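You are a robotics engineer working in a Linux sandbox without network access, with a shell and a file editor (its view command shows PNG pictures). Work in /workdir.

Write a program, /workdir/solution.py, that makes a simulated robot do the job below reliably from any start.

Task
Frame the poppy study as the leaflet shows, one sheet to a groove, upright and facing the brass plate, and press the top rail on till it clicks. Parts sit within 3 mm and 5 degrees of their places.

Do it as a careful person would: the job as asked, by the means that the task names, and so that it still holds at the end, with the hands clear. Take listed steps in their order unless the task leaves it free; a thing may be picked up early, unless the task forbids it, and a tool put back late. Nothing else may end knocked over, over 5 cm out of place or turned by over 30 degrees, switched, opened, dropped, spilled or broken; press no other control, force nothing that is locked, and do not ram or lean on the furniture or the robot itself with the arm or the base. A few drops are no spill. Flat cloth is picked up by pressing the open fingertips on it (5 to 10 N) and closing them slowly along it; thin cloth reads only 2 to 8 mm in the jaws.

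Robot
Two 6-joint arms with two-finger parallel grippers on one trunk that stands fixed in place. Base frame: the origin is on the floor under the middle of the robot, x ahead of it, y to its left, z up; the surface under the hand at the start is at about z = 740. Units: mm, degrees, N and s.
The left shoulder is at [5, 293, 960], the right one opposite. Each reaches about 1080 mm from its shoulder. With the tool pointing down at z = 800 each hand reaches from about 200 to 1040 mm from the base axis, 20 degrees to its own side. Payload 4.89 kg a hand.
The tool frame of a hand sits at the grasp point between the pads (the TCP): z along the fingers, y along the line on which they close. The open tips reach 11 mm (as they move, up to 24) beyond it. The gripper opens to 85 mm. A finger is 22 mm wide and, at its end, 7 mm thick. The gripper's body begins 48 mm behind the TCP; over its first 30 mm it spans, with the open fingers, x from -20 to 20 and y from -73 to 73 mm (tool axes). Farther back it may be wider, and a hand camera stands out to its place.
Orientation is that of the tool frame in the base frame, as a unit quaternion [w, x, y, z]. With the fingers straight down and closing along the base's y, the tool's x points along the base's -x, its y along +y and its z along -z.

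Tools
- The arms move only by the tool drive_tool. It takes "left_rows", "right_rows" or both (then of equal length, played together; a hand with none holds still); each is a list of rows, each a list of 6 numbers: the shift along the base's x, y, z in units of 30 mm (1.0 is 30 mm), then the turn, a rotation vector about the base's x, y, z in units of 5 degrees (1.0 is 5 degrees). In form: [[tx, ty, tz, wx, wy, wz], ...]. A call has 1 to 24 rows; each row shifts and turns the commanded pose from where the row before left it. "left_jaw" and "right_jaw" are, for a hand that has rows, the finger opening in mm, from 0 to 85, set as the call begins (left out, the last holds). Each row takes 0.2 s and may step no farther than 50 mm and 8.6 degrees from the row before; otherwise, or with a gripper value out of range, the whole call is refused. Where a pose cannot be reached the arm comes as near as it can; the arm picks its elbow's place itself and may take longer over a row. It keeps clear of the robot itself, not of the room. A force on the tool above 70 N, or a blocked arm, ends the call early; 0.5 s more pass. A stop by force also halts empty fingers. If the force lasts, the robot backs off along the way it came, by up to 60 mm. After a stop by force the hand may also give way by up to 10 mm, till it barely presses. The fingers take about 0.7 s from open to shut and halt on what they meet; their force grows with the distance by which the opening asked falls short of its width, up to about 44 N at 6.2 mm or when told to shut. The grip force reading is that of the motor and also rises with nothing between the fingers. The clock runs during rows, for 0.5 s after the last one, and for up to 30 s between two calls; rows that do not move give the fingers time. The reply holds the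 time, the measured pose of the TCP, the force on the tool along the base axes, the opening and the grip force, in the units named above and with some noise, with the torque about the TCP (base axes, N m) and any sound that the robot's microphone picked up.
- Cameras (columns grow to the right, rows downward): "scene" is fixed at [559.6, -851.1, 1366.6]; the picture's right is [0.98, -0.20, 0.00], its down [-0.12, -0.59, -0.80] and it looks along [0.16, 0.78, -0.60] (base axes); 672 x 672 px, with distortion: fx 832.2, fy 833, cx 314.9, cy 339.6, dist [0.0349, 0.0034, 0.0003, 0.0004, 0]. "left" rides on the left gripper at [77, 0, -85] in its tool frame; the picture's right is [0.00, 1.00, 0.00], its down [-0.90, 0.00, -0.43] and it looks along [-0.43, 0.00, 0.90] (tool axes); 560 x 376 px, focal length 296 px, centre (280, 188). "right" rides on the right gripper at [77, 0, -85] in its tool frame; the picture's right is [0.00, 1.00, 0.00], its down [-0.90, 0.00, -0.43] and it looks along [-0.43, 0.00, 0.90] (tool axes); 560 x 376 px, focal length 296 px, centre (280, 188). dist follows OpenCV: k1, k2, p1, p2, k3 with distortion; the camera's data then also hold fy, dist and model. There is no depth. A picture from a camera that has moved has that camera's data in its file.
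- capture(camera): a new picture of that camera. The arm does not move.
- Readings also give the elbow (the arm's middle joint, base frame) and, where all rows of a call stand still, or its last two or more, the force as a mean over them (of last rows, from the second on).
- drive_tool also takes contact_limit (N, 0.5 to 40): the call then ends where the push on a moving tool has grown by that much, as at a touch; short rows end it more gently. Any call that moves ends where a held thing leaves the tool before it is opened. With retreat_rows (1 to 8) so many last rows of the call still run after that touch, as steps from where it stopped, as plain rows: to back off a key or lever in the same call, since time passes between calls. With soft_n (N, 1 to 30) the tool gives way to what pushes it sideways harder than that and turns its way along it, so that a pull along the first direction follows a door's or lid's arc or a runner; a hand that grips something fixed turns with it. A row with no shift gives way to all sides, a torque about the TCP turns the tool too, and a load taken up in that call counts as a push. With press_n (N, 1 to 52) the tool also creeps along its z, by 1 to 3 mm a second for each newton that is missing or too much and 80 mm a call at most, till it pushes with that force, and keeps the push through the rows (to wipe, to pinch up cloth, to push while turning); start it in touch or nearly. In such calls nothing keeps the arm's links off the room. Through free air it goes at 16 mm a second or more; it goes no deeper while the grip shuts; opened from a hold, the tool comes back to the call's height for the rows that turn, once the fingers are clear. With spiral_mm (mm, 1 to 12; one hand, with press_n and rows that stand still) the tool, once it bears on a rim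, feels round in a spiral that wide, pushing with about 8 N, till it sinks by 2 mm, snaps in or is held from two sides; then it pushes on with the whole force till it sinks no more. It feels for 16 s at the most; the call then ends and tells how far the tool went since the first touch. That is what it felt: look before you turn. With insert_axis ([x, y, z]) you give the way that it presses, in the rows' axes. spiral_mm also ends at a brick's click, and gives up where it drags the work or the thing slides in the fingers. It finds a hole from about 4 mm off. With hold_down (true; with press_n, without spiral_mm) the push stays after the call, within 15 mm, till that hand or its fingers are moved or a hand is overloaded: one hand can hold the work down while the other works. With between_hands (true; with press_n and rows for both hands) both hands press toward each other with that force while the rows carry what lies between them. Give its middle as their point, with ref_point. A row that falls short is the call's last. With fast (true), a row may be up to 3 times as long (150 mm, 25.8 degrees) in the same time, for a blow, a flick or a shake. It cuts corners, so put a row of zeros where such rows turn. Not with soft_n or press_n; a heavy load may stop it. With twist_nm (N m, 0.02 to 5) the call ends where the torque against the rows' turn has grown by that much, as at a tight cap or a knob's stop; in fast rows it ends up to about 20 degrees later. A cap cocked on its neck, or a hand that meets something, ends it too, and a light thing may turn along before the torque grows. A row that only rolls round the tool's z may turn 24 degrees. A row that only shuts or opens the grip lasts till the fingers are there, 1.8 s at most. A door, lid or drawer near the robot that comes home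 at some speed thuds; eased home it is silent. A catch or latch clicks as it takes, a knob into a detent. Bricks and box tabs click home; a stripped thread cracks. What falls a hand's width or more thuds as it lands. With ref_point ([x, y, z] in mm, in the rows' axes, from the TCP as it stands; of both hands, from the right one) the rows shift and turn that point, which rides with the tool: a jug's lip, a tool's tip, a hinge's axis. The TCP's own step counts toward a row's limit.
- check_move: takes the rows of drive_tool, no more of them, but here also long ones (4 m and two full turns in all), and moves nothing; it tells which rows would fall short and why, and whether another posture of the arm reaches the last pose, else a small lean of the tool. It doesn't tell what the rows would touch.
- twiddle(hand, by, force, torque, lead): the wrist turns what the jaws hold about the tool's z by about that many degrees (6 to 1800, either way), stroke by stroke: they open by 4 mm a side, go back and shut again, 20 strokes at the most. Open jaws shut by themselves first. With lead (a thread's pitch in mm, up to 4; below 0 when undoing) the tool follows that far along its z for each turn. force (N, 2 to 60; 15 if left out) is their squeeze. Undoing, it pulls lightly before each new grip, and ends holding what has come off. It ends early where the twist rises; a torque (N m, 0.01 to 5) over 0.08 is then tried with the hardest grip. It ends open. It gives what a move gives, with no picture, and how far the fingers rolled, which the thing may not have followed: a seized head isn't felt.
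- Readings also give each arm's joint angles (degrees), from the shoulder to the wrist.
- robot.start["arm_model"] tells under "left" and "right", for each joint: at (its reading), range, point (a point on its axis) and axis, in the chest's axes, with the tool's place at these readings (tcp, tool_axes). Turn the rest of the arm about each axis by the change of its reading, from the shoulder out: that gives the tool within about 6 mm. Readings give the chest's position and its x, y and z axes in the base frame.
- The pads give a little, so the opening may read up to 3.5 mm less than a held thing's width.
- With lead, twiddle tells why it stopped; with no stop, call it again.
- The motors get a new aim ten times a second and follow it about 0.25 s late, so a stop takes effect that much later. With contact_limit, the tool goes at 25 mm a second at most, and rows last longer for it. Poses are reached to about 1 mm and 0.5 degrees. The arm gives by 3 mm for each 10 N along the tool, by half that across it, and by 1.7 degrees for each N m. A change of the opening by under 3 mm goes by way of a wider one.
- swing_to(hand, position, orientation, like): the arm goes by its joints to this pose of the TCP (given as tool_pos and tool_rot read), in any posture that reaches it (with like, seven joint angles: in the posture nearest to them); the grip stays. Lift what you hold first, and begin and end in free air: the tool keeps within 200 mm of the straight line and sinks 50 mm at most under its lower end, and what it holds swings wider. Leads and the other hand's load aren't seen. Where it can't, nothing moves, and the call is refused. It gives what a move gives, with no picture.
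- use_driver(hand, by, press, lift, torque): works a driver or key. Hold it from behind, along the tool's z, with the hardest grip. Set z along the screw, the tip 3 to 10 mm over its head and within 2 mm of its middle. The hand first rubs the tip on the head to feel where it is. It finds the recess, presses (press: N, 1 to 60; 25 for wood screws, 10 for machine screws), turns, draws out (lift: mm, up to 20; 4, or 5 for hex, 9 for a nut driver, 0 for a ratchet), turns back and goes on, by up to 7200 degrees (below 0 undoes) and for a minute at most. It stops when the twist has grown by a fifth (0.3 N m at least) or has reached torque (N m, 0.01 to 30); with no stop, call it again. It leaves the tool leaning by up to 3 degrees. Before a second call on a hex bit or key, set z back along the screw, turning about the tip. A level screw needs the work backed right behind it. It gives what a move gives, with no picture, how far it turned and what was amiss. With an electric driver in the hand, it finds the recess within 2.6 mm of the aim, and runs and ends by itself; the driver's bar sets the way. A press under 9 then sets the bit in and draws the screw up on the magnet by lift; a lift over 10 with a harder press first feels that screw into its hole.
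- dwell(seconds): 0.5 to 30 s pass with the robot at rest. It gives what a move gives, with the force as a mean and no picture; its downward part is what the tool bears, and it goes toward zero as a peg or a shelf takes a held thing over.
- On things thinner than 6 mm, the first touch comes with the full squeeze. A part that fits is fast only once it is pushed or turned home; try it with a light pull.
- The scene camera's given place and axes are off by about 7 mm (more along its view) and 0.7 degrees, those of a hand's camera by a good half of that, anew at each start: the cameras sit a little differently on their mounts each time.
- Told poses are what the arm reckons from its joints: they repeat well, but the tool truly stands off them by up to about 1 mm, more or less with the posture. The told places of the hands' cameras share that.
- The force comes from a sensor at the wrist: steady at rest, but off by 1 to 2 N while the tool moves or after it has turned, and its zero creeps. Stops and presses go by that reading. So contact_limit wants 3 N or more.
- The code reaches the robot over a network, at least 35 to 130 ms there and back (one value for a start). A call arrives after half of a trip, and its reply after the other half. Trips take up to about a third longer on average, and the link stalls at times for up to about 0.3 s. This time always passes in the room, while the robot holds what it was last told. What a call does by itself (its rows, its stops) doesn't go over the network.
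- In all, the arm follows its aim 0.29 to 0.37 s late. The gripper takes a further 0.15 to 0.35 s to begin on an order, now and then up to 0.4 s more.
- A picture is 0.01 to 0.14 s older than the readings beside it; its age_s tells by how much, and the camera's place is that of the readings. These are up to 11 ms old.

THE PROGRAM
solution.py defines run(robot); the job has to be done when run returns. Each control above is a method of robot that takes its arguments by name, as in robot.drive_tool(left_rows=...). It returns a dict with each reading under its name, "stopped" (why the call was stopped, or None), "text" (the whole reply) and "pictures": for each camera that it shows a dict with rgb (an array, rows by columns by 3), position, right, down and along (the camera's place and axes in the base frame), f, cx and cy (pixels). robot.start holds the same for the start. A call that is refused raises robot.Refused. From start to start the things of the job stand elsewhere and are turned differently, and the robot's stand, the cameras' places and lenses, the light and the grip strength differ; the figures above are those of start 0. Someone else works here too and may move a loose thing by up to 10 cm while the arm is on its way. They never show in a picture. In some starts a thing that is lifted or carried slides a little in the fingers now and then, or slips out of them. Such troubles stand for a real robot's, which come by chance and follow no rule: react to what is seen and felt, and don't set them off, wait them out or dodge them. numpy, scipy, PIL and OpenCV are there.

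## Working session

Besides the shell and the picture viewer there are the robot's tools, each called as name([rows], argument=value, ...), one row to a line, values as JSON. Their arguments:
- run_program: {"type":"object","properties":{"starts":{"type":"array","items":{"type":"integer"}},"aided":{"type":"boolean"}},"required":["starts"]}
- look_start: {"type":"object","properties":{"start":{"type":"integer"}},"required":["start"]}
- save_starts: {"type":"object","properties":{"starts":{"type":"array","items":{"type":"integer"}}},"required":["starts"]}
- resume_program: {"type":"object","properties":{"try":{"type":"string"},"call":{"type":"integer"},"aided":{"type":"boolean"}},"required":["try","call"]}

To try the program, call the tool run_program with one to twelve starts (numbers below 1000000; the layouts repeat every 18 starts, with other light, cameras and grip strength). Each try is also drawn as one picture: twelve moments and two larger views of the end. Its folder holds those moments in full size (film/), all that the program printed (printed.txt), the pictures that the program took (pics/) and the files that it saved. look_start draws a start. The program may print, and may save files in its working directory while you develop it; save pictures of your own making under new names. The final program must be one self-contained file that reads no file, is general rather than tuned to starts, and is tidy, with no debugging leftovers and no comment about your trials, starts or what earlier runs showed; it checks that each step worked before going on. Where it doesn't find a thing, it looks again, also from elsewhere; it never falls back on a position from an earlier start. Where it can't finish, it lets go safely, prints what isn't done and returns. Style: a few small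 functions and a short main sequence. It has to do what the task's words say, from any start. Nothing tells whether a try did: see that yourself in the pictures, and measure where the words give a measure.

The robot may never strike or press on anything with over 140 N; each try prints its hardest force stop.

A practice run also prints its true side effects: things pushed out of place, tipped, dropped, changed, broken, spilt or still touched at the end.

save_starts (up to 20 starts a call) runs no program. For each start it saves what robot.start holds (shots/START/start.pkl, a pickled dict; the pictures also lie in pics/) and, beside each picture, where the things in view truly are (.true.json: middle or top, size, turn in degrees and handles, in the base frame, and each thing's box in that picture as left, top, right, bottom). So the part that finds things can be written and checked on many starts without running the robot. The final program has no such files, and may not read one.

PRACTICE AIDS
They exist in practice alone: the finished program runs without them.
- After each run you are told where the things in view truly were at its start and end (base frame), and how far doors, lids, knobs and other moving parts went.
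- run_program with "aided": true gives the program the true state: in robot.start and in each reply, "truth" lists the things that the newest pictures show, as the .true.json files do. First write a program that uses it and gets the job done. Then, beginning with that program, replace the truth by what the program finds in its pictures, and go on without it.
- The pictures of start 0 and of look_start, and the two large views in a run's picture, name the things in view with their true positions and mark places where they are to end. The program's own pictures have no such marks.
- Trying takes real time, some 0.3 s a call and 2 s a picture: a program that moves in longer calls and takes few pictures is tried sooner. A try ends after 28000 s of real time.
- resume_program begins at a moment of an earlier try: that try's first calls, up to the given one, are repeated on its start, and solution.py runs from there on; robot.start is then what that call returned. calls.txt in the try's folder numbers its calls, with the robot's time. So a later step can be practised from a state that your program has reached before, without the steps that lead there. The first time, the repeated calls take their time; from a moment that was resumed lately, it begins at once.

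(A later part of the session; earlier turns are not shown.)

```bash
cd /workdir && cat dev/task.py
```

```text
# ---------------------------------------------------------------- hands

def downward(position, heading=0.0, pitch=0.0):
    """A tool pose with the fingers pointing down, then pitched back toward the camera's side."""
    return pose(position, (0, 0, heading)) @ pose(turn=(0, 180 + pitch, 0))


def aimed(target, distance, heading=0.0, tilt=SIGHT):
    """The tool pose whose camera looks at the target, tilted that far from straight down."""
    tool = downward((0, 0, 0), heading, SIGHT - tilt)
    sight = np.array([-np.sin(np.radians(SIGHT)), 0, np.cos(np.radians(SIGHT))])
    return pose(target - carry(tool, CAMERA_AT + distance * sight)) @ tool


def raised(place, by):
    return pose((0, 0, by)) @ place


def at_height(place, z):
    return raised(place, z - place[2, 3])


def heading_and_lean(tool):
    """The tool's turn about the vertical, then its lean from straight down as a rotation vector."""
    turn = tool @ inverse(downward((0, 0, 0)))
    heading = np.degrees(np.arctan2(turn[1, 0] - turn[0, 1], turn[0, 0] + turn[1, 1]))
    return np.r_[heading, twist(pose(turn=(0, 0, -heading)) @ turn)[3:]]


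def rows_between(start, end, step, swing=8.0):
    """Rows for a straight move whose heading never passes through the wrist's dead side."""
    first, last = heading_and_lean(start), heading_and_lean(end)
    shift = end[:3, 3] - start[:3, 3]
    count = int(max(np.linalg.norm(shift) / step, np.linalg.norm(last - first) / swing)) + 1
    turns = [pose(turn=(0, 0, angles[0])) @ pose(turn=angles[1:])
             for angles in np.linspace(first, last, count + 1)]
    return [[*shift / count / 30, *twist(after @ inverse(before))[3:] / 5]
            for before, after in zip(turns, turns[1:])]


def squared(hold):
    """A held part's pose in tool axes, once the pads have squared it and centred it between them."""
    hold = pose(turn=np.degrees(np.cross(hold[:3, 1] * hold[1, 1], (0, 1, 0)))) @ hold
    return pose((0, -hold[1, 3], 0)) @ hold


class Hand:
    """One arm with its gripper and camera, and the part that it holds."""

    def __init__(self, robot, side, readings):
        self.robot, self.side, self.readings = robot, side, readings
        self.camera = Camera()
        self.part, self.hold, self.taken_from, self.heard = None, None, None, ""

    @property
    def pose(self):
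        tool = pose(self.readings[f"{self.side}_tool_pos"])
        tool[:3, :3] = Rotation.from_quat(np.roll(self.readings[f"{self.side}_tool_rot"], -1)).as_matrix()
        return tool

    @property
    def gap(self):
        return self.readings[f"{self.side}_finger_gap"]

    @property
    def load(self):
        return -self.readings[f"{self.side}_wrist_force"][2]

    def drive(self, rows, jaw=None, **limits):
        """Play the rows; tell whether they ran to their end."""
        if jaw is not None:
            limits[f"{self.side}_jaw"] = jaw
        for first in range(0, len(rows), 24):
            reply = self.robot.drive_tool(**{f"{self.side}_rows": rows[first:first + 24]}, **limits)
            self.readings.update(reply)
            self.heard += "".join(line for line in reply["text"].splitlines() if "heard" in line)
            if self.part:
                self.part.pose = self.pose @ self.hold
                if self.gap < self.part.width / 2:
                    self.part = None
                    raise Missed
            if reply["stopped"]:
                return False
        return True

    def reach(self, target, step=5.0, force=5.0):
        """Move gently; tell whether the hand got there without touching anything."""
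        return self.drive(rows_between(self.pose, target, step), contact_limit=force)

    def move(self, target, step=40.0, jaw=None):
        """Move through free air."""
        for _ in range(2):
            if not self.drive(rows_between(self.pose, target, step) + [STILL], jaw):
                break
            if np.linalg.norm(twist(inverse(target) @ self.pose) * (1, 1, 1, 2, 2, 2)) < 6:
                return
        raise Failure(f"the {self.side} hand cannot get to {target[:3, 3].round()}")

    def travel(self, target, jaw=None):
        """Go over the top of everything on the board."""
        height = CARRY_Z if self.part else CLEAR_Z
        if self.pose[2, 3] < height - 8:
            self.move(at_height(self.pose, height))
        if target[2, 3] < height - 8:
            self.move(at_height(target, height), jaw=jaw)
        self.move(target, jaw=jaw)

    def park(self):
        if np.linalg.norm(self.pose[:3, 3] - PARK[self.side]) > 10:
            self.travel(downward(PARK[self.side]))

    def can_visit(self, *targets):
        """Whether the arm reaches these poses, one after the other."""
        rows = [row for start, end in zip((self.pose, *targets), targets)
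                for row in rows_between(start, end, 400, 60)]
        return "short" not in self.robot.check_move(**{f"{self.side}_rows": rows})["text"]

    def grasp(self, part):
        self.drive([STILL] * 5, jaw=0)
        if abs(self.gap - part.width) > 2 + part.width / 10:
            raise Missed
        self.part, self.hold, self.taken_from = part, squared(inverse(self.pose) @ part.pose), part.pose

    def release(self):
        self.part = None
        self.drive([STILL] * 4, jaw=min(self.gap + 18, 62))

    def withdraw(self):
        """Put a part that is still held back where it came from, and rise."""
        if self.part:
            place = self.taken_from @ inverse(self.hold)
            self.travel(raised(place, 35))
            self.reach(place)
            self.release()
        self.move(at_height(self.pose, CARRY_Z))


# ---------------------------------------------------------------- finding things

class Bench:
    """The two hands and what is known of the things before them."""

    def __init__(self, robot):
        self.robot, readings = robot, dict(robot.start)
        self.hand, self.watcher = Hand(robot, "right", readings), Hand(robot, "left", readings)
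        self.board, self.frame, self.rail = make_board(), make_frame(), make_rail()
        self.leaflet, self.study = make_leaflet_zone(), make_sheet("poppy study", 4)
        self.sheets = [make_sheet("backing board", 4), self.study,
                       make_sheet("window mount", 3), make_sheet("glass pane", 3, clear=True)]

    def scene(self, *but):
        """The things whose places are known."""
        things = [self.board, self.leaflet, self.frame, self.rail, *self.sheets]
        return [thing for thing in things if thing.pose is not None and thing not in but]

    def look(self, hand, tool=None, jaw=None):
        if tool is not None:
            hand.travel(tool, jaw)
        picture = self.robot.capture(camera=hand.side)["pictures"][hand.side]
        return View(picture, hand.camera,
                    [(h.pose, gripper_boxes(h.gap)) for h in (self.hand, self.watcher)])


def find_from_above(bench, thing, size, height, redness, doubt, lies):
    """Search for a thing, from more and more places till it is found.

    lies are the poses that it may have against the middle of its outline.
    """
    def possible(place):
        return is_clear(raised(place, 8), thing.boxes, scene, -5)

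    bench.watcher.park()
    hand, scene, views = bench.hand, bench.scene(thing, bench.hand.part), []
    hiding = [other for other in scene if other is not bench.board]
    last = [] if thing.pose is None else [footprint(thing)]
    middle = last[0][:2, 3] if last else WORK_AREA
    for x, y in np.clip(VANTAGES + np.clip(middle, (600, -720), (700, -80)), (540, -720), (760, -80)):
        views = views[-1:] + [bench.look(hand, aimed((x, y, BOARD_Z), 470, tilt=8))]
        if hand.part:
            views[-1].grippers.append((hand.part.pose, hand.part.boxes))
        if len(views) == 2:
            places = search(views, hiding, middle, size, height, redness) + last
            guesses = [place @ lie for place in places for lie in lies]
            if best_fit(views, hiding, thing, guesses, doubt, possible) > (GOOD if redness else SURE):
                return views
    thing.pose = None
    raise Failure(f"the {thing.name} is not to be seen")


def find_board(bench):
    """Find the board; what is known to stand on it is taken to have moved with it."""
    board = bench.board
    load = {thing: inverse(board.pose) @ thing.pose for thing in bench.scene(board)}
    for thing in load:
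        thing.pose = None
    views = find_from_above(bench, board, (600, 260), 0, -0.03, LEVEL, EITHER_WAY)
    for thing, place in {**load, bench.leaflet: np.eye(4)}.items():
        thing.pose = board.pose @ place
    return views


def find_frame(bench):
    """Find the frame; once its front is known, it is taken not to have been turned round."""
    frame, before = bench.frame, bench.frame.pose
    views = find_from_above(bench, frame, (210, 100), 14, 0.23, LEVEL, EITHER_WAY)
    if before is not None and frame.pose[:3, 0] @ before[:3, 0] < 0:
        frame.pose = frame.pose @ HALF_TURN
    return views


def find_brass_plate(frame, views):
    """Turn the frame's pose so that its front is the side with the bright yellow plate."""
    plate = grid(np.linspace(-28, 28, 15), (-40, -36, -32), (14.6,))
    front, back = (colour_of(views, frame, plate * (1, side, 1), [frame]) for side in (1, -1))
    if back[1] ** 2 / back[0] > front[1] ** 2 / front[0]:
        frame.pose = frame.pose @ HALF_TURN


def survey(bench):
    """Find board and frame, learn how the right camera sits, and tell the sheets apart."""
    hand, board, frame = bench.hand, bench.board, bench.frame
    for _ in range(3):
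        frame.pose = None
        views = find_board(bench) + find_frame(bench)
        front = (yaw_of(board.pose) + 180) % 180 - 90
        fronts = [bench.look(hand, aimed(carry(board.pose, (x, 10, 60)), 340, front, 35))
                  for x in (-150, 150)]
        turned = [bench.look(hand, aimed(carry(frame.pose, (0, 0, 70)), 300, heading))
                  for heading in (70, -70)]
        for reach in (14, 4):
            fit(views[-2:] + fronts + turned, [board, frame],
                {board: LEVEL, frame: LEVEL, hand.camera: MOUNT}, reach)
        if min(support([view], frame, [board, frame]) for view in views[-2:] + turned) > GOOD:
            find_brass_plate(frame, views[-2:] + turned)
            return name_sheets(bench, fronts)
    raise Failure("the pictures of the frame do not agree")


def stand_guesses(stand):
    return [stand @ pose((x, 0, 0), (lean, 0, 0)) for x in (0, -20, 20) for lean in (0, -4, 4)]


def name_sheets(bench, views):
    """Tell by the colour of its face which sheet is in which stand, and which way the study faces."""
    probe, scene = make_sheet("sheet", 4), [bench.board, bench.frame]
    band = grid(np.linspace(-60, 60, 25), (-2.5,), (98, 101, 104))
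    white = colour_of(views, bench.board, grid(np.linspace(-290, 290, 59), (-90, 10), (0.5,)), scene)
    costs = []
    for x, y in STANDS:
        best_fit(views, scene, probe, stand_guesses(bench.board.pose @ pose((x, y, 0))), IN_STAND)
        red, green, blue = np.log(colour_of(views, probe, band, scene) / white)
        looks = np.array([green / 3, red - green, blue - green])
        costs.append([np.linalg.norm(looks - face) for face in FACES])
    costs = np.array(costs)
    table = np.c_[costs[:, 0], costs[:, 1:3].min(1), costs[:, 3], np.full(4, 0.2)]
    for k, n in zip(*linear_sum_assignment(table)):
        backward = n == 1 and costs[k, 2] < costs[k, 1]
        bench.sheets[n].stand = pose((*STANDS[k], 0), (0, 0, 180 * backward))
        bench.sheets[n].pose = bench.board.pose @ bench.sheets[n].stand


# ---------------------------------------------------------------- setting a held part on its seat

def watch_frame(bench):
    """Bring the left camera to where it sees the frame most nearly from its front or back."""
    headings = np.arange(-95, -24, 5)
    facing = np.abs(np.sin(np.radians(headings - yaw_of(bench.frame.pose))))
    tool = aimed(carry(bench.frame.pose, (0, 0, 130)), 330, headings[facing.argmax()], 55)
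    if np.linalg.norm(twist(inverse(tool) @ bench.watcher.pose)) > 10:
        bench.watcher.travel(tool)


def measure(bench, part):
    """Measure the frame and the held part together; tell whether the frame is still there."""
    hand, watcher, frame, board = bench.hand, bench.watcher, bench.frame, bench.board
    watch_frame(bench)
    side, top = bench.look(watcher), bench.look(hand)
    before, scene = frame.pose, bench.scene()
    calibrate(side, scene, [board, frame])
    fit([side, top], scene, {board: NEARLY, frame: ON_BOARD, watcher.camera: NEARLY_MOUNT}, 6)
    if support([side], frame, scene) < GOOD:
        frame.pose = before
        return False
    pad = carry(hand.pose, [(0, 0, tip_reach(hand.gap) - 3)])
    from_side, from_both = (RAIL_IN_HAND,) * 2 if part is bench.rail else (BETWEEN_PADS, SHEET_IN_HAND)
    guesses = [hand.pose @ squared(hand.hold) @ pose(slide) for slide in grid((0, -25, 25), (0,), (0, -8, -16))]
    if best_fit([side], scene, part, guesses, from_side,
                lambda place: inside(carry(inverse(place), pad), part.boxes, 2)[0], (12, 3)) < FAIR:
        raise Failure(f"the {part.name} is not to be seen in the fingers")
    fit([side, top], scene, {frame: NEARLY, part: from_both, watcher.camera: NEARLY_MOUNT}, 3)
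    hand.hold = inverse(hand.pose) @ part.pose
    return True


def misfit(one, other):
    """How far apart a part's lower corners are at these two poses."""
    corners = grid((-75, 75), (0,), (0,))
    return np.linalg.norm(carry(one, corners) - carry(other, corners), axis=1).max()


def height_in(frame, part):
    return part.pose[2, 3] - frame.pose[2, 3]


def line_up(bench, part, seat, gate):
    """Bring the held part right over its seat, with its foot at the gate's height over the frame's."""
    hand, frame = bench.hand, bench.frame

    def place(height):
        return frame.pose @ at_height(seat, height)

    for _ in range(3):
        hand.travel(place(PEG_TOP + 30) @ inverse(hand.hold))
        if not measure(bench, part):
            find_frame(bench)
            continue
        hand.move(place(gate + 15) @ inverse(hand.hold), step=10)
        if hand.reach(place(gate) @ inverse(hand.hold)) and measure(bench, part):
            for _ in range(5):
                if misfit(part.pose, place(gate)) > 0.8:
                    hand.move(place(gate) @ inverse(hand.hold))
            return
    raise Failure(f"the {part.name} cannot be lined up with the frame")


# ---------------------------------------------------------------- sliding a lying part

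def slide(bench, hand, part, shift, spots, line):
    """Press the fingertips, set along the line, on a spot of the part and draw it along.

    The rear fingertip is held a little lower, to catch an edge, and the two close far enough to
    hold the mount's border. Tells whether there was room.
    """
    (bench.watcher if hand is bench.hand else bench.hand).park()
< truncated lines 337-362 >
...  """The grip on a sheet's top edge, whichever way round suits the wrist at these places."""
    grip = downward((0, 0, SHEET_HEIGHT + tip_reach(0) - GRIP_DEPTH))
    return min(grip, grip @ HALF_TURN, key=lambda g: max(abs(yaw_of(p @ g)) for p in places))


def pick_from_stand(bench, sheet, seat):
    """Take the sheet from its stand; tell whether it was there."""
    hand, board, last_seen = bench.hand, bench.board, sheet.pose
    stand = board.pose @ sheet.stand
    bench.watcher.park()
    grip = sheet_grip(stand, bench.frame.pose @ seat)
    front = (yaw_of(stand) + 180) % 180 - 90
    views = [bench.look(hand, aimed(carry(stand, SHEET_MIDDLE), 290, front, 35), jaw=38),
             bench.look(hand, raised(stand @ grip, 85))]
    fit(views, bench.scene(), {board: NEARLY}, 4)
    stand = board.pose @ sheet.stand
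    if best_fit(views, bench.scene(), sheet, stand_guesses(stand), IN_STAND) < GOOD:
        sheet.pose = last_seen
        find_board(bench)
        if misfit(board.pose @ sheet.stand, stand) > 6:
            raise Missed
        return False
    sheet.pose = stand @ pose(((inverse(stand) @ sheet.pose)[0, 3], 0, 0))
    hand.move(raised(sheet.pose @ grip, GRIP_DEPTH + 8), step=20)
    if not hand.reach(sheet.pose @ grip):
        raise Missed
    hand.grasp(sheet)
    return True


def find_fallen(bench, sheet):
    """Find the sheet where it lies: on the table, on the board, or propped on a stand."""
    lies = [pose((0, 0, z), (90 + slope, 0, 0)) @ pose(-SHEET_MIDDLE)
            for z, slope in ((-6, 0), (10, -14), (10, 14), (22, 0), (38, -19), (38, 19))]
    find_from_above(bench, sheet, (150, SHEET_HEIGHT), 10, None, FALLEN, lies)


def find_table_edge(bench, sheet):
    """A pose on the table's front edge, with y pointing inward."""
    edge, x, y = make_table_edge(), bench.board.pose[0, 3], np.clip(sheet.pose[1, 3], -700, -80)
    views = [bench.look(bench.hand, aimed((x - before, y, TABLE_Z), 400, tilt=8)) for before in (130, 110, 75)]
    guesses = [pose((x - before, y, TABLE_Z), (0, 0, yaw))
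               for before in range(135, 280, 15) for yaw in (-94, -90, -86)]
    if best_fit(views, bench.scene(), edge, guesses, ACROSS) < SURE:
        raise Failure("the table's edge is not to be seen")
    return edge.pose


def way_to_edge(bench, sheet, edge):
    """A lying sheet's next shift, if any: past the board's end, over the edge, beside the arm."""
    board, middle = bench.board.pose, carry(sheet.pose, SHEET_MIDDLE)
    side = np.sign(carry(inverse(board), middle)[0])
    room = (side * bounds(inverse(board) @ sheet.pose, sheet.boxes)[0, :, 0]).min() - 300
    back = carry(inverse(edge), middle)[1]
    if room < -6:
        return board[:3, 0] * side * (18 - room)
    if back > 26:
        return board[:3, :3] @ (0.04 * side, -1, 0) * (back - 20)
    if BESIDE_ARM < middle[1] < board[1, 3]:
        return edge[:3, 0] * (middle[1] - BESIDE_ARM + 15)
    return None


def sliding_spots(sheet, shift):
    """Spots to slide a sheet by, best with one finger behind its trailing edge, and the fingers' line."""
    way = max(np.vstack([np.eye(3), -np.eye(3)]), key=lambda axis: shift @ sheet.pose[:3, :3] @ axis)
    half = np.abs(way) @ np.ptp(sheet.boxes[0], axis=0) / 2
    return [SHEET_MIDDLE + along * way + across * np.cross(way, (0, 1, 0))
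            for along in (10 - half, 0, half - 10) for across in (0, -20, 20)], sheet.pose[:3, :3] @ way


def bring_to_edge(bench, sheet, edge):
    """Slide the lying sheet, with either hand, till a part of it overhangs the table."""
    for _ in range(2 * TRIES):
        if (shift := way_to_edge(bench, sheet, edge)) is None:
            return
        if not any(slide(bench, hand, sheet, shift * share, *sliding_spots(sheet, shift))
                   for share in (1, 0.5) for hand in (bench.hand, bench.watcher)):
            break
        find_fallen(bench, sheet)
    raise Failure(f"the fallen {sheet.name} cannot be slid to the table's edge")


def leaning(place, angle):
    """A lying sheet's pose when its top edge has been raised by this angle about its foot."""
    return place @ pose(turn=(-angle * np.sign(place[2, 1]), 0, 0))


def scoop(bench, sheet, grip):
    """Raise the overhanging top edge on the lower finger, grip it, and lift the sheet upright."""
    hand = bench.hand
    for slope, turn in product(SCOOP_SLOPES, EITHER_WAY):
        tilted = leaning(sheet.pose, slope)
        on_pad = carry(tilted, (0, -20 * np.sign(sheet.pose[2, 1]), SHEET_HEIGHT))
        under = pose(carry(sheet.pose, (0, 0, SHEET_HEIGHT)) - on_pad) @ tilted @ grip @ turn
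        start = pose(35 * sheet.pose[:3, 2]) @ under
        lifted = raised(tilted @ grip @ turn, 100)
        upright = downward((*sheet.pose[:2, 3], CARRY_Z), heading_and_lean(lifted)[0])
        if hand.can_visit(at_height(start, CLEAR_Z), start, under, lifted, upright):
            break
    else:
        raise Failure(f"the fallen {sheet.name} is out of reach")
    hand.travel(start, jaw=52)
    if not hand.reach(under) or not hand.reach(tilted @ grip @ turn):
        raise Missed
    sheet.pose = tilted
    hand.grasp(sheet)
    hand.move(lifted, step=20)
    hand.move(upright, step=20)


def turn_over(bench, sheet, edge):
    """Lay the held sheet down again like a page, with its free edge toward the table's edge."""
    hand = bench.hand
    bench.watcher.park()
    laid = edge @ pose(((inverse(edge) @ hand.taken_from)[0, 3], 28, 0), (-50, 0, 0))
    for turn in EITHER_WAY:
        tool = laid @ turn @ inverse(hand.hold)
        if hand.can_visit(at_height(tool, CARRY_Z), tool, tool @ pose((0, 0, -50))):
            hand.travel(raised(tool, 25))
            if not hand.reach(raised(tool, -12), force=3):
                hand.release()
                hand.move(hand.pose @ pose((0, 0, -50)), step=4)
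                return hand.move(downward((*tool[:2, 3], CLEAR_Z), heading_and_lean(tool)[0]))
    raise Failure(f"the {sheet.name} cannot be turned the right way up")


def sky_in(view, study):
    """How much bluer the study's upper part looks than its lower; its back is plain."""
    upper, lower = (colour_of([view], study, grid(range(-60, 61, 5), (0,), (z - 6, z, z + 6)), [])
                    for z in (92, 18))
    return np.log(upper[2] / upper[1] * lower[1] / lower[2])


def lies_face_up(bench, study):
    view = bench.look(bench.hand, aimed(carry(study.pose, SHEET_MIDDLE), 400, tilt=8))
    return abs(sky_in(view, study)) > SKY


def is_upright(bench, study):
    """Show the held study's face to the left camera."""
    hand = bench.hand
    hand.travel(at_height(pose((*WORK_AREA, 0), (0, 0, -90)) @ inverse(hand.hold), CARRY_Z))
    return sky_in(bench.look(bench.watcher, aimed((*WORK_AREA, 940), 330, -25, 55)), study) > SKY


def pick_fallen(bench, sheet, seat):
    """Take up a fallen sheet at the table's edge. Only the study has a face and a right way up."""
    find_fallen(bench, sheet)
    edge = find_table_edge(bench, sheet)
    bring_to_edge(bench, sheet, edge)
    if abs(sheet.pose[:3, 2] @ edge[:3, 1]) < 0.75:
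        raise Failure(f"the fallen {sheet.name} lies crosswise")
    if sheet.pose[:3, 2] @ edge[:3, 1] > 0:
        sheet.pose = sheet.pose @ about(SHEET_MIDDLE, (0, 180, 0))
    if sheet is bench.study and lies_face_up(bench, sheet) == (sheet.pose[2, 1] > 0):
        sheet.pose = sheet.pose @ HALF_TURN
    scoop(bench, sheet, pose((0, 0, -6)) @ sheet_grip(bench.frame.pose @ seat))
    if sheet is bench.study and not is_upright(bench, sheet):
        turn_over(bench, sheet, edge)
        raise Missed


def lower_sheet(bench, sheet, seat, first):
    """Slide the held sheet down its groove as far as the fingers can go; tell whether it went."""
    hand, frame = bench.hand, bench.frame
    for nudge in NUDGES:
        line_up(bench, sheet, seat @ pose((0, nudge, 0)), POST_TOP + 4)
        if hand.reach(raised(hand.pose, -16), step=3, force=4):
            break
    else:
        raise Failure(f"the {sheet.name} does not enter its groove")
    seated = frame.pose @ seat @ inverse(hand.hold)
    tips_clear = frame.pose[2, 3] + POST_TOP + tip_reach(0) + 1
    hand.reach(at_height(hand.pose, seated[2, 3] if first else tips_clear), force=8)
    if height_in(frame, sheet) > GROOVE_FLOOR + GRIP_DEPTH + 8:
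        return False
    return support([bench.look(hand)], frame, bench.scene()) > FAIR


def feel_seated(bench, sheet, seat):
    """Tap the sheet's top edge with shut fingers to check that it is right down."""
    hand = bench.hand
    level = (bench.frame.pose @ seat)[2, 3] + SHEET_HEIGHT + tip_reach(0)
    hand.move(at_height(hand.pose, level + GRIP_DEPTH + 15))
    hand.drive([STILL] * 3, jaw=0)
    for force in (4, 10):
        hand.reach(at_height(hand.pose, level - 4), force=force)
        if hand.pose[2, 3] < level + 2.5:
            return
    raise Failure(f"the {sheet.name} sticks out of its groove")


def frame_sheet(bench, sheet, groove):
    hand, frame, seat = bench.hand, bench.frame, pose((0, groove, GROOVE_FLOOR))
    for _ in range(TRIES):
        try:
            if not hand.part:
                if not pick_from_stand(bench, sheet, seat):
                    pick_fallen(bench, sheet, seat)
                hand.move(at_height(hand.pose, CARRY_Z), step=20)
            if lower_sheet(bench, sheet, seat, first=groove == GROOVES[0]):
                break
            find_frame(bench)
        except Missed:
            hand.release()
    else:
        raise Failure(f"the {sheet.name} does not go into its groove")
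    hand.release()
    sheet.pose = None
    if not sheet.clear:
        frame.boxes = np.vstack([frame.boxes, sheet.boxes + seat[:3, 3]])
    feel_seated(bench, sheet, seat)


# ---------------------------------------------------------------- top rail

def plan_rail_grip(bench, place, span=60):
    """The deepest, most central grip across the rail that has room, and the opening for it."""
    options = product((62, 54), range(-span, span + 1, 5), np.arange(1.5, 10), (0, 180))
    for opening, along, height, heading in sorted(
            options, key=lambda o: abs(o[1]) / 8 + o[2] - o[0] / 8):
        tool = place @ downward((along, 0, height + tip_reach(44)), heading)
        solids = [*gripper_boxes(opening), *gripper_boxes(44)[:2], CAMERA_BOX]
        if abs(yaw_of(tool)) < 115 and is_clear(tool, solids, bench.scene(bench.rail)):
            return tool, opening
    return None


def make_room(bench):
    """Draw the rail the shortest free way to where the hand has room on both its sides."""
    rail, others = bench.rail, bench.scene(bench.rail)
    body, hand_room = [box(97, 21, (5, RAIL_HEIGHT))], [box(20, 48, (5, 70)), box(40, 85, (70, 160))]
    for shift in sorted(grid(range(-80, 81, 10), range(-80, 81, 10), (0,)), key=np.linalg.norm):
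        way = [pose(shift * share) @ rail.pose for share in np.linspace(0.2, 1, 5)]
        if (is_clear(way[-1], hand_room, others) and all(is_clear(p, body, others, 0) for p in way)
                and slide(bench, bench.hand, rail, shift, [(0, 0, RAIL_HEIGHT)], rail.pose[:3, 0])):
            return
    raise Failure("there is no room for the fingers beside the top rail")


def pick_rail(bench):
    hand, rail = bench.hand, bench.rail
    find_frame(bench)
    lies = [pose(turn=(roll, 0, 0)) for roll in (0, -12, 12)]
    find_from_above(bench, rail, (196, 44), RAIL_HEIGHT - 2, 0.23, LYING, lies)
    middle, heading = carry(rail.pose, (0, 0, RAIL_HEIGHT)), (yaw_of(rail.pose) + 90) % 180 - 90
    views = [bench.look(hand, aimed(middle, 270, heading / 2, 30), jaw=62),
             bench.look(hand, downward((*middle[:2], BOARD_Z + PEG_TOP + 35), heading))]
    fit(views, bench.scene(), {bench.board: NEARLY}, 4)
    guesses = [rail.pose @ about((0, 0, RAIL_HEIGHT), (roll, 0, 0)) for roll in (0, -6, 6)]
    if best_fit(views, bench.scene(), rail, guesses, LYING) < GOOD:
        raise Missed
    if not (plan := plan_rail_grip(bench, rail.pose)):
        make_room(bench)
        raise Missed
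    tool, opening = plan
    above = tool @ pose((0, 0, -45))
    hand.move(at_height(above, hand.pose[2, 3]), jaw=opening)
    hand.move(above, step=20)
    if best_fit([bench.look(hand)], bench.scene(), rail, [rail.pose], NEARLY) < FAIR or not hand.reach(tool):
        raise Missed
    hand.grasp(rail)
    hand.move(raised(hand.pose, 170), step=20)


def rail_seat(bench):
    """The rail's place on the posts, whichever way round is nearer for the wrist."""
    seat = pose((0, 0, POST_TOP))
    return min(seat, seat @ HALF_TURN,
               key=lambda s: abs(yaw_of(bench.frame.pose @ s @ inverse(bench.hand.hold))))


def press_rail(bench):
    """Set the held rail on the pegs and press; tell whether it has clicked or holds a light pull."""
    def on_pegs():
        return height_in(bench.frame, bench.rail) < POST_TOP + 2.5

    hand = bench.hand
    line_up(bench, bench.rail, rail_seat(bench), PEG_TOP + 4)
    hand.heard, own_weight = "", hand.load
    hand.reach(raised(hand.pose, -17), step=3, force=6)
    if not on_pegs():
        hand.drive([STILL] * 3, press_n=10, spiral_mm=4)
    for force in (10, 18, 28):
        if on_pegs() and "snap" not in hand.heard:
            hand.drive([STILL] * 6, press_n=force)
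    if "snap" not in hand.heard:
        pressed = hand.pose
        hand.move(raised(pressed, 16), step=3)
        if hand.load < own_weight + 3:
            return False
        hand.reach(pressed, step=3, force=12)
        hand.drive([STILL] * 6, press_n=18)
    return True


def fit_rail(bench):
    hand, rail, frame = bench.hand, bench.rail, bench.frame
    for _ in range(TRIES):
        try:
            if not hand.part:
                pick_rail(bench)
            if press_rail(bench):
                break
            find_frame(bench)
        except Missed:
            hand.release()
    else:
        raise Failure("the top rail does not click on")
    seat = rail_seat(bench)
    hand.release()
    hand.move(at_height(hand.pose, CARRY_Z))
    rail.pose = frame.pose @ seat
    views = [bench.look(bench.watcher), bench.look(hand)]
    fit(views, bench.scene(), {frame: NEARLY, rail: LYING}, 6)
    if misfit(rail.pose, frame.pose @ seat) > 2.5:
        raise Failure("the top rail does not sit flush on the posts")


def run(robot):
    bench = Bench(robot)
    left = [part.name for part in (*bench.sheets, bench.rail)]
    try:
        survey(bench)
        for sheet, groove in zip(bench.sheets, GROOVES):
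            frame_sheet(bench, sheet, groove)
            left.remove(sheet.name)
        fit_rail(bench)
        print("The study is framed and the top rail has clicked on.")
    except (Failure, robot.Refused) as problem:
        print(f"Stopped: {problem}. Not fitted: {', '.join(left)}.")
    for last_step in (bench.hand.withdraw, bench.watcher.park):
        try:
            last_step()
        except (Failure, Missed, robot.Refused):
            print("A hand could not be withdrawn.")
```

```bash
cd /workdir && sed -n 150,420p runs/043_start59/log.txt | cut -c1-200
```

```text
 #57 99.7 r [659.5, -413.2, 874.6] 88.7 F [-1.0, 0.0, -0.6] gap 3.8 30.7   
       * poppy study ([652.0, -413.0, 825.0], -91.0, 8, [770.0, 880.0])
 #58 102.8 r [659.3, -413.2, 982.5] 88.7 F [-0.9, 0.3, -0.4] gap 60.8 0.0 {'right_jaw': 60}  
       * window mount ([747.0, -415.0, 803.0], -92.0, 1, [748.0, 858.0])
       * poppy study ([690.0, -414.0, 768.0], -92.0, 90, [766.0, 770.0])
 #59 105.1 r [659.4, -413.2, 982.5] 88.7 F [-0.9, 0.3, -0.4] gap 62.4 0.0 {'right_jaw': 62}  
 == pick_from_stand poppy study
  #60 108.5 r [573.1, -411.3, 986.6] -1.6 F [-2.4, 3.0, 1.5] gap 37.8 0.1 {'right_jaw': 38}  
  view 17 right
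  #62 111.9 r [638.3, -411.5, 989.9] 88.7 F [0.0, 0.1, -0.4] gap 37.8 0.0   
  #63 113.3 r [637.2, -412.6, 938.1] 88.7 F [0.0, 0.3, 0.1] gap 37.8 0.1   
  view 18 right
  fit [17, 18] framing board mid[ 687.16 -208.31  756.28] yaw -91.35 tilt[-0.  0.] [0.81 0.67]
  best_fit [17, 18] 9 0.60 poppy study mid[ 642.01 -412.23  802.35] yaw -91.79 tilt[-4.63  0.12]
  #65 115.2 r [637.8, -412.3, 889.6] 88.7 F [-0.4, 0.1, 0.0] gap 37.8 0.0   
  #66 117.5 r [636.6, -412.7, 853.4] 88.7 F [0.0, -0.4, 0.0] gap 37.8 0.0 {'contact_limit': 5.0}  
  #67 119.9 r [636.4, -412.2, 853.3] 88.7 F [0.4, 0.3, 0.2] gap 0.0 27.8 {'right_jaw': 0}  
  !! pick_from_stand Missed()
 #68 121.9 r [636.4, -412.2, 853.3] 88.7 F [0.1, 0.1, 0.3] gap 17.9 0.1 {'right_jaw': 18.0}  
 == pick_from_stand poppy study
  #69 123.6 r [636.3, -412.2, 990.2] 88.7 F [0.4, -0.3, -0.5] gap 17.9 0.1   
  #70 127.0 r [573.0, -411.0, 986.9] -1.5 F [-2.6, 3.0, 1.5] gap 38.1 0.1 {'right_jaw': 38}  
  view 19 right
  #72 130.4 r [637.6, -411.9, 990.3] 88.9 F [0.2, 0.0, -0.5] gap 38.1 0.2   
  #73 131.8 r [637.6, -411.9, 937.8] 88.2 F [-0.4, -0.2, 0.0] gap 38.1 0.1   
  view 20 right
  fit [19, 20] framing board mid[ 687.09 -208.14  756.27] yaw -91.35 tilt[-0.  0.] [0.8  0.76]
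  best_fit [19, 20] 9 0.63 poppy study mid[ 637.65 -388.38  801.97] yaw -91.41 tilt[0.06 0.02]
  #75 133.7 r [637.5, -389.0, 889.1] 88.9 F [0.2, -0.4, -0.9] gap 38.1 0.2   
  #76 136.1 r [637.9, -388.1, 853.3] 88.9 F [-0.1, -0.5, 0.2] gap 38.1 0.2 {'contact_limit': 5.0}  
  #77 138.4 r [637.8, -388.2, 853.3] 88.9 F [-0.1, -0.5, 0.5] gap 0.0 28.6 {'right_jaw': 0}  
  !! pick_from_stand Missed()
 #78 140.6 r [637.9, -388.2, 853.3] 88.9 F [0.0, -0.3, 0.8] gap 17.9 0.1 {'right_jaw': 18.0}  
 == pick_from_stand poppy study
  #79 142.4 r [638.1, -388.5, 990.7] 88.9 F [0.2, 0.3, -0.1] gap 17.9 0.2   
  #80 145.8 r [571.9, -410.4, 986.0] -1.6 F [-2.7, 3.2, 1.8] gap 38.1 0.1 {'right_jaw': 38}  
  view 21 right
  #82 149.2 r [636.9, -410.5, 989.5] 88.7 F [-0.4, 0.2, 0.0] gap 38.1 0.0   
  #83 150.6 r [636.7, -412.6, 937.9] 88.5 F [-0.3, 0.1, 0.1] gap 38.1 0.1   
  view 22 right
  fit [21, 22] framing board mid[ 687.2  -208.44  756.28] yaw -91.38 tilt[-0.  0.] [0.82 0.76]
  best_fit [21, 22] 9 0.64 poppy study mid[ 641.69 -412.17  802.35] yaw -91.61 tilt[-4.56  0.17]
  #85 152.4 r [637.8, -412.1, 889.3] 88.5 F [-0.2, -0.1, 0.5] gap 38.1 0.1   
  #86 154.8 r [637.0, -411.7, 853.0] 88.5 F [-0.1, -0.4, 0.1] gap 38.1 0.1 {'contact_limit': 5.0}  
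  #87 157.2 r [637.0, -411.8, 853.0] 88.5 F [0.0, -0.7, 0.2] gap 0.0 28.1 {'right_jaw': 0}  
  !! pick_from_stand Missed()
 #88 159.2 r [637.0, -411.8, 852.9] 88.5 F [0.1, -0.6, 0.1] gap 17.9 0.1 {'right_jaw': 18.0}  
 == pick_from_stand poppy study
  #89 160.9 r [636.8, -411.9, 990.5] 88.5 F [0.0, -0.4, -0.5] gap 17.9 0.2   
  #90 164.3 r [572.5, -410.9, 985.9] -1.1 F [-2.5, 2.9, 1.0] gap 38.1 0.0 {'right_jaw': 38}  
  view 23 right
  #92 167.7 r [637.0, -412.0, 989.6] 88.5 F [-0.5, 0.1, -0.5] gap 38.1 0.1   
  #93 169.1 r [637.6, -411.8, 938.1] 88.5 F [0.2, -0.2, 0.0] gap 38.1 0.0   
  view 24 right
  fit [23, 24] framing board mid[ 687.15 -208.28  756.27] yaw -91.36 tilt[-0.  0.] [0.81 0.76]
  best_fit [23, 24] 9 0.62 poppy study mid[ 641.62 -412.11  802.54] yaw -91.68 tilt[-4.39  0.07]
  #95 171.0 r [636.8, -412.1, 889.1] 88.5 F [0.6, -0.4, -0.3] gap 38.1 0.0   
  #96 173.3 r [637.5, -411.6, 853.1] 88.9 F [-0.3, -0.1, 0.1] gap 38.1 0.1 {'contact_limit': 5.0}  
  #97 175.7 r [637.5, -411.6, 853.0] 88.9 F [-0.4, -0.2, -0.2] gap 0.0 28.4 {'right_jaw': 0}  
  !! pick_from_stand Missed()
 #98 177.7 r [637.5, -411.7, 853.0] 88.9 F [-0.3, 0.0, 0.1] gap 17.9 0.1 {'right_jaw': 18.0}  
 == pick_from_stand poppy study
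  #99 179.4 r [637.4, -412.1, 990.4] 88.9 F [-0.4, 0.4, -0.5] gap 17.9 0.0   
  #100 182.8 r [573.1, -410.7, 986.1] -1.6 F [-3.0, 3.0, 1.6] gap 38.1 0.0 {'right_jaw': 38}  
  view 25 right
  #102 186.3 r [637.6, -411.9, 989.3] 88.7 F [-1.2, -0.6, -0.5] gap 38.1 0.0   
  #103 187.6 r [636.9, -412.5, 938.6] 88.7 F [-0.7, -0.4, 0.4] gap 38.1 0.2   
  view 26 right
  fit [25, 26] framing board mid[ 687.12 -208.11  756.26] yaw -91.32 tilt[-0.  0.] [0.78 0.74]
  best_fit [25, 26] 9 0.66 poppy study mid[ 642.54 -411.84  801.91] yaw -91.45 tilt[-5.14  0.02]
  #105 189.6 r [638.0, -411.2, 889.3] 88.7 F [0.1, -0.4, -0.1] gap 38.1 0.1   
  #106 192.0 r [637.5, -412.2, 853.4] 88.7 F [-0.3, -0.2, -0.2] gap 38.1 0.1 {'contact_limit': 5.0}  
  #107 194.3 r [637.5, -412.2, 853.4] 88.7 F [-0.4, -0.1, -0.5] gap 0.0 28.5 {'right_jaw': 0}  
  !! pick_from_stand Missed()
 #108 196.3 r [637.5, -412.2, 853.4] 88.7 F [-0.1, -0.3, -0.2] gap 17.9 0.0 {'right_jaw': 18.0}  
 == pick_from_stand poppy study
  #109 198.1 r [637.5, -411.9, 990.5] 88.7 F [-0.2, 0.5, -0.7] gap 17.9 0.1   
  #110 201.4 r [572.8, -411.5, 985.8] -1.5 F [-2.9, 3.2, 1.5] gap 38.1 0.1 {'right_jaw': 38}  
  view 27 right
  #112 204.9 r [637.6, -411.1, 990.7] 89.0 F [-0.9, 0.2, -0.4] gap 38.1 0.0   
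  #113 206.2 r [637.2, -411.6, 937.8] 88.5 F [-0.8, 0.4, 0.0] gap 38.1 0.1   
  view 28 right
  fit [27, 28] framing board mid[ 687.34 -208.23  756.26] yaw -91.37 tilt[-0.  0.] [0.86 0.77]
  best_fit [27, 28] 9 0.62 poppy study mid[ 637.61 -388.68  801.92] yaw -90.30 tilt[ 0.62 -0.1 ]
  #115 208.1 r [637.9, -389.6, 889.6] 88.4 F [-0.7, 0.3, 0.0] gap 38.1 0.1   
  #116 210.5 r [637.8, -388.4, 853.6] 88.8 F [-0.5, 0.4, 0.2] gap 38.1 0.1 {'contact_limit': 5.0}  
  #117 212.8 r [637.8, -388.4, 853.6] 88.8 F [-0.1, -0.1, 0.1] gap 0.0 28.2 {'right_jaw': 0}  
  !! pick_from_stand Missed()
 #118 215.0 r [637.8, -388.4, 853.6] 88.8 F [-0.2, 0.0, 0.0] gap 17.9 0.1 {'right_jaw': 18.0}  
 == pick_from_stand poppy study
  #119 216.8 r [638.0, -388.5, 990.1] 88.8 F [0.4, -0.2, -0.6] gap 17.9 0.1   
  #120 220.1 r [572.0, -410.3, 986.2] -1.0 F [-2.3, 2.9, 1.2] gap 38.1 0.2 {'right_jaw': 38}  
  view 29 right
  #122 223.6 r [637.6, -410.9, 989.8] 88.4 F [-0.1, -0.1, -0.5] gap 38.1 0.0   
  #123 225.0 r [637.6, -412.4, 937.9] 88.8 F [0.0, 0.4, 0.0] gap 38.1 0.1   
  view 30 right
  fit [29, 30] framing board mid[ 687.28 -208.32  756.25] yaw -91.35 tilt[-0.  0.] [0.83 0.75]
  best_fit [29, 30] 9 0.62 poppy study mid[ 638.13 -410.3   801.73] yaw -91.45 tilt[-0.48  0.08]
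  #125 226.8 r [637.5, -409.9, 889.6] 88.7 F [0.2, 0.5, 0.0] gap 38.1 0.1   
  #126 229.2 r [637.8, -410.1, 853.5] 88.7 F [-0.2, 0.2, -0.2] gap 38.1 0.1 {'contact_limit': 5.0}  
  #127 231.6 r [637.7, -410.1, 853.5] 88.7 F [0.2, 0.1, -0.4] gap 0.0 28.1 {'right_jaw': 0}  
  !! pick_from_stand Missed()
 #128 233.5 r [637.7, -410.1, 853.5] 88.7 F [0.0, 0.4, -0.2] gap 17.9 0.1 {'right_jaw': 18.0}  
 !! frame_sheet Failure('the poppy study does not go into its groove')
#129 235.5 r [637.8, -410.2, 1035.3] 88.7 F [0.1, 0.0, -0.9] gap 17.9 0.2   
cpu 10.235419486
```

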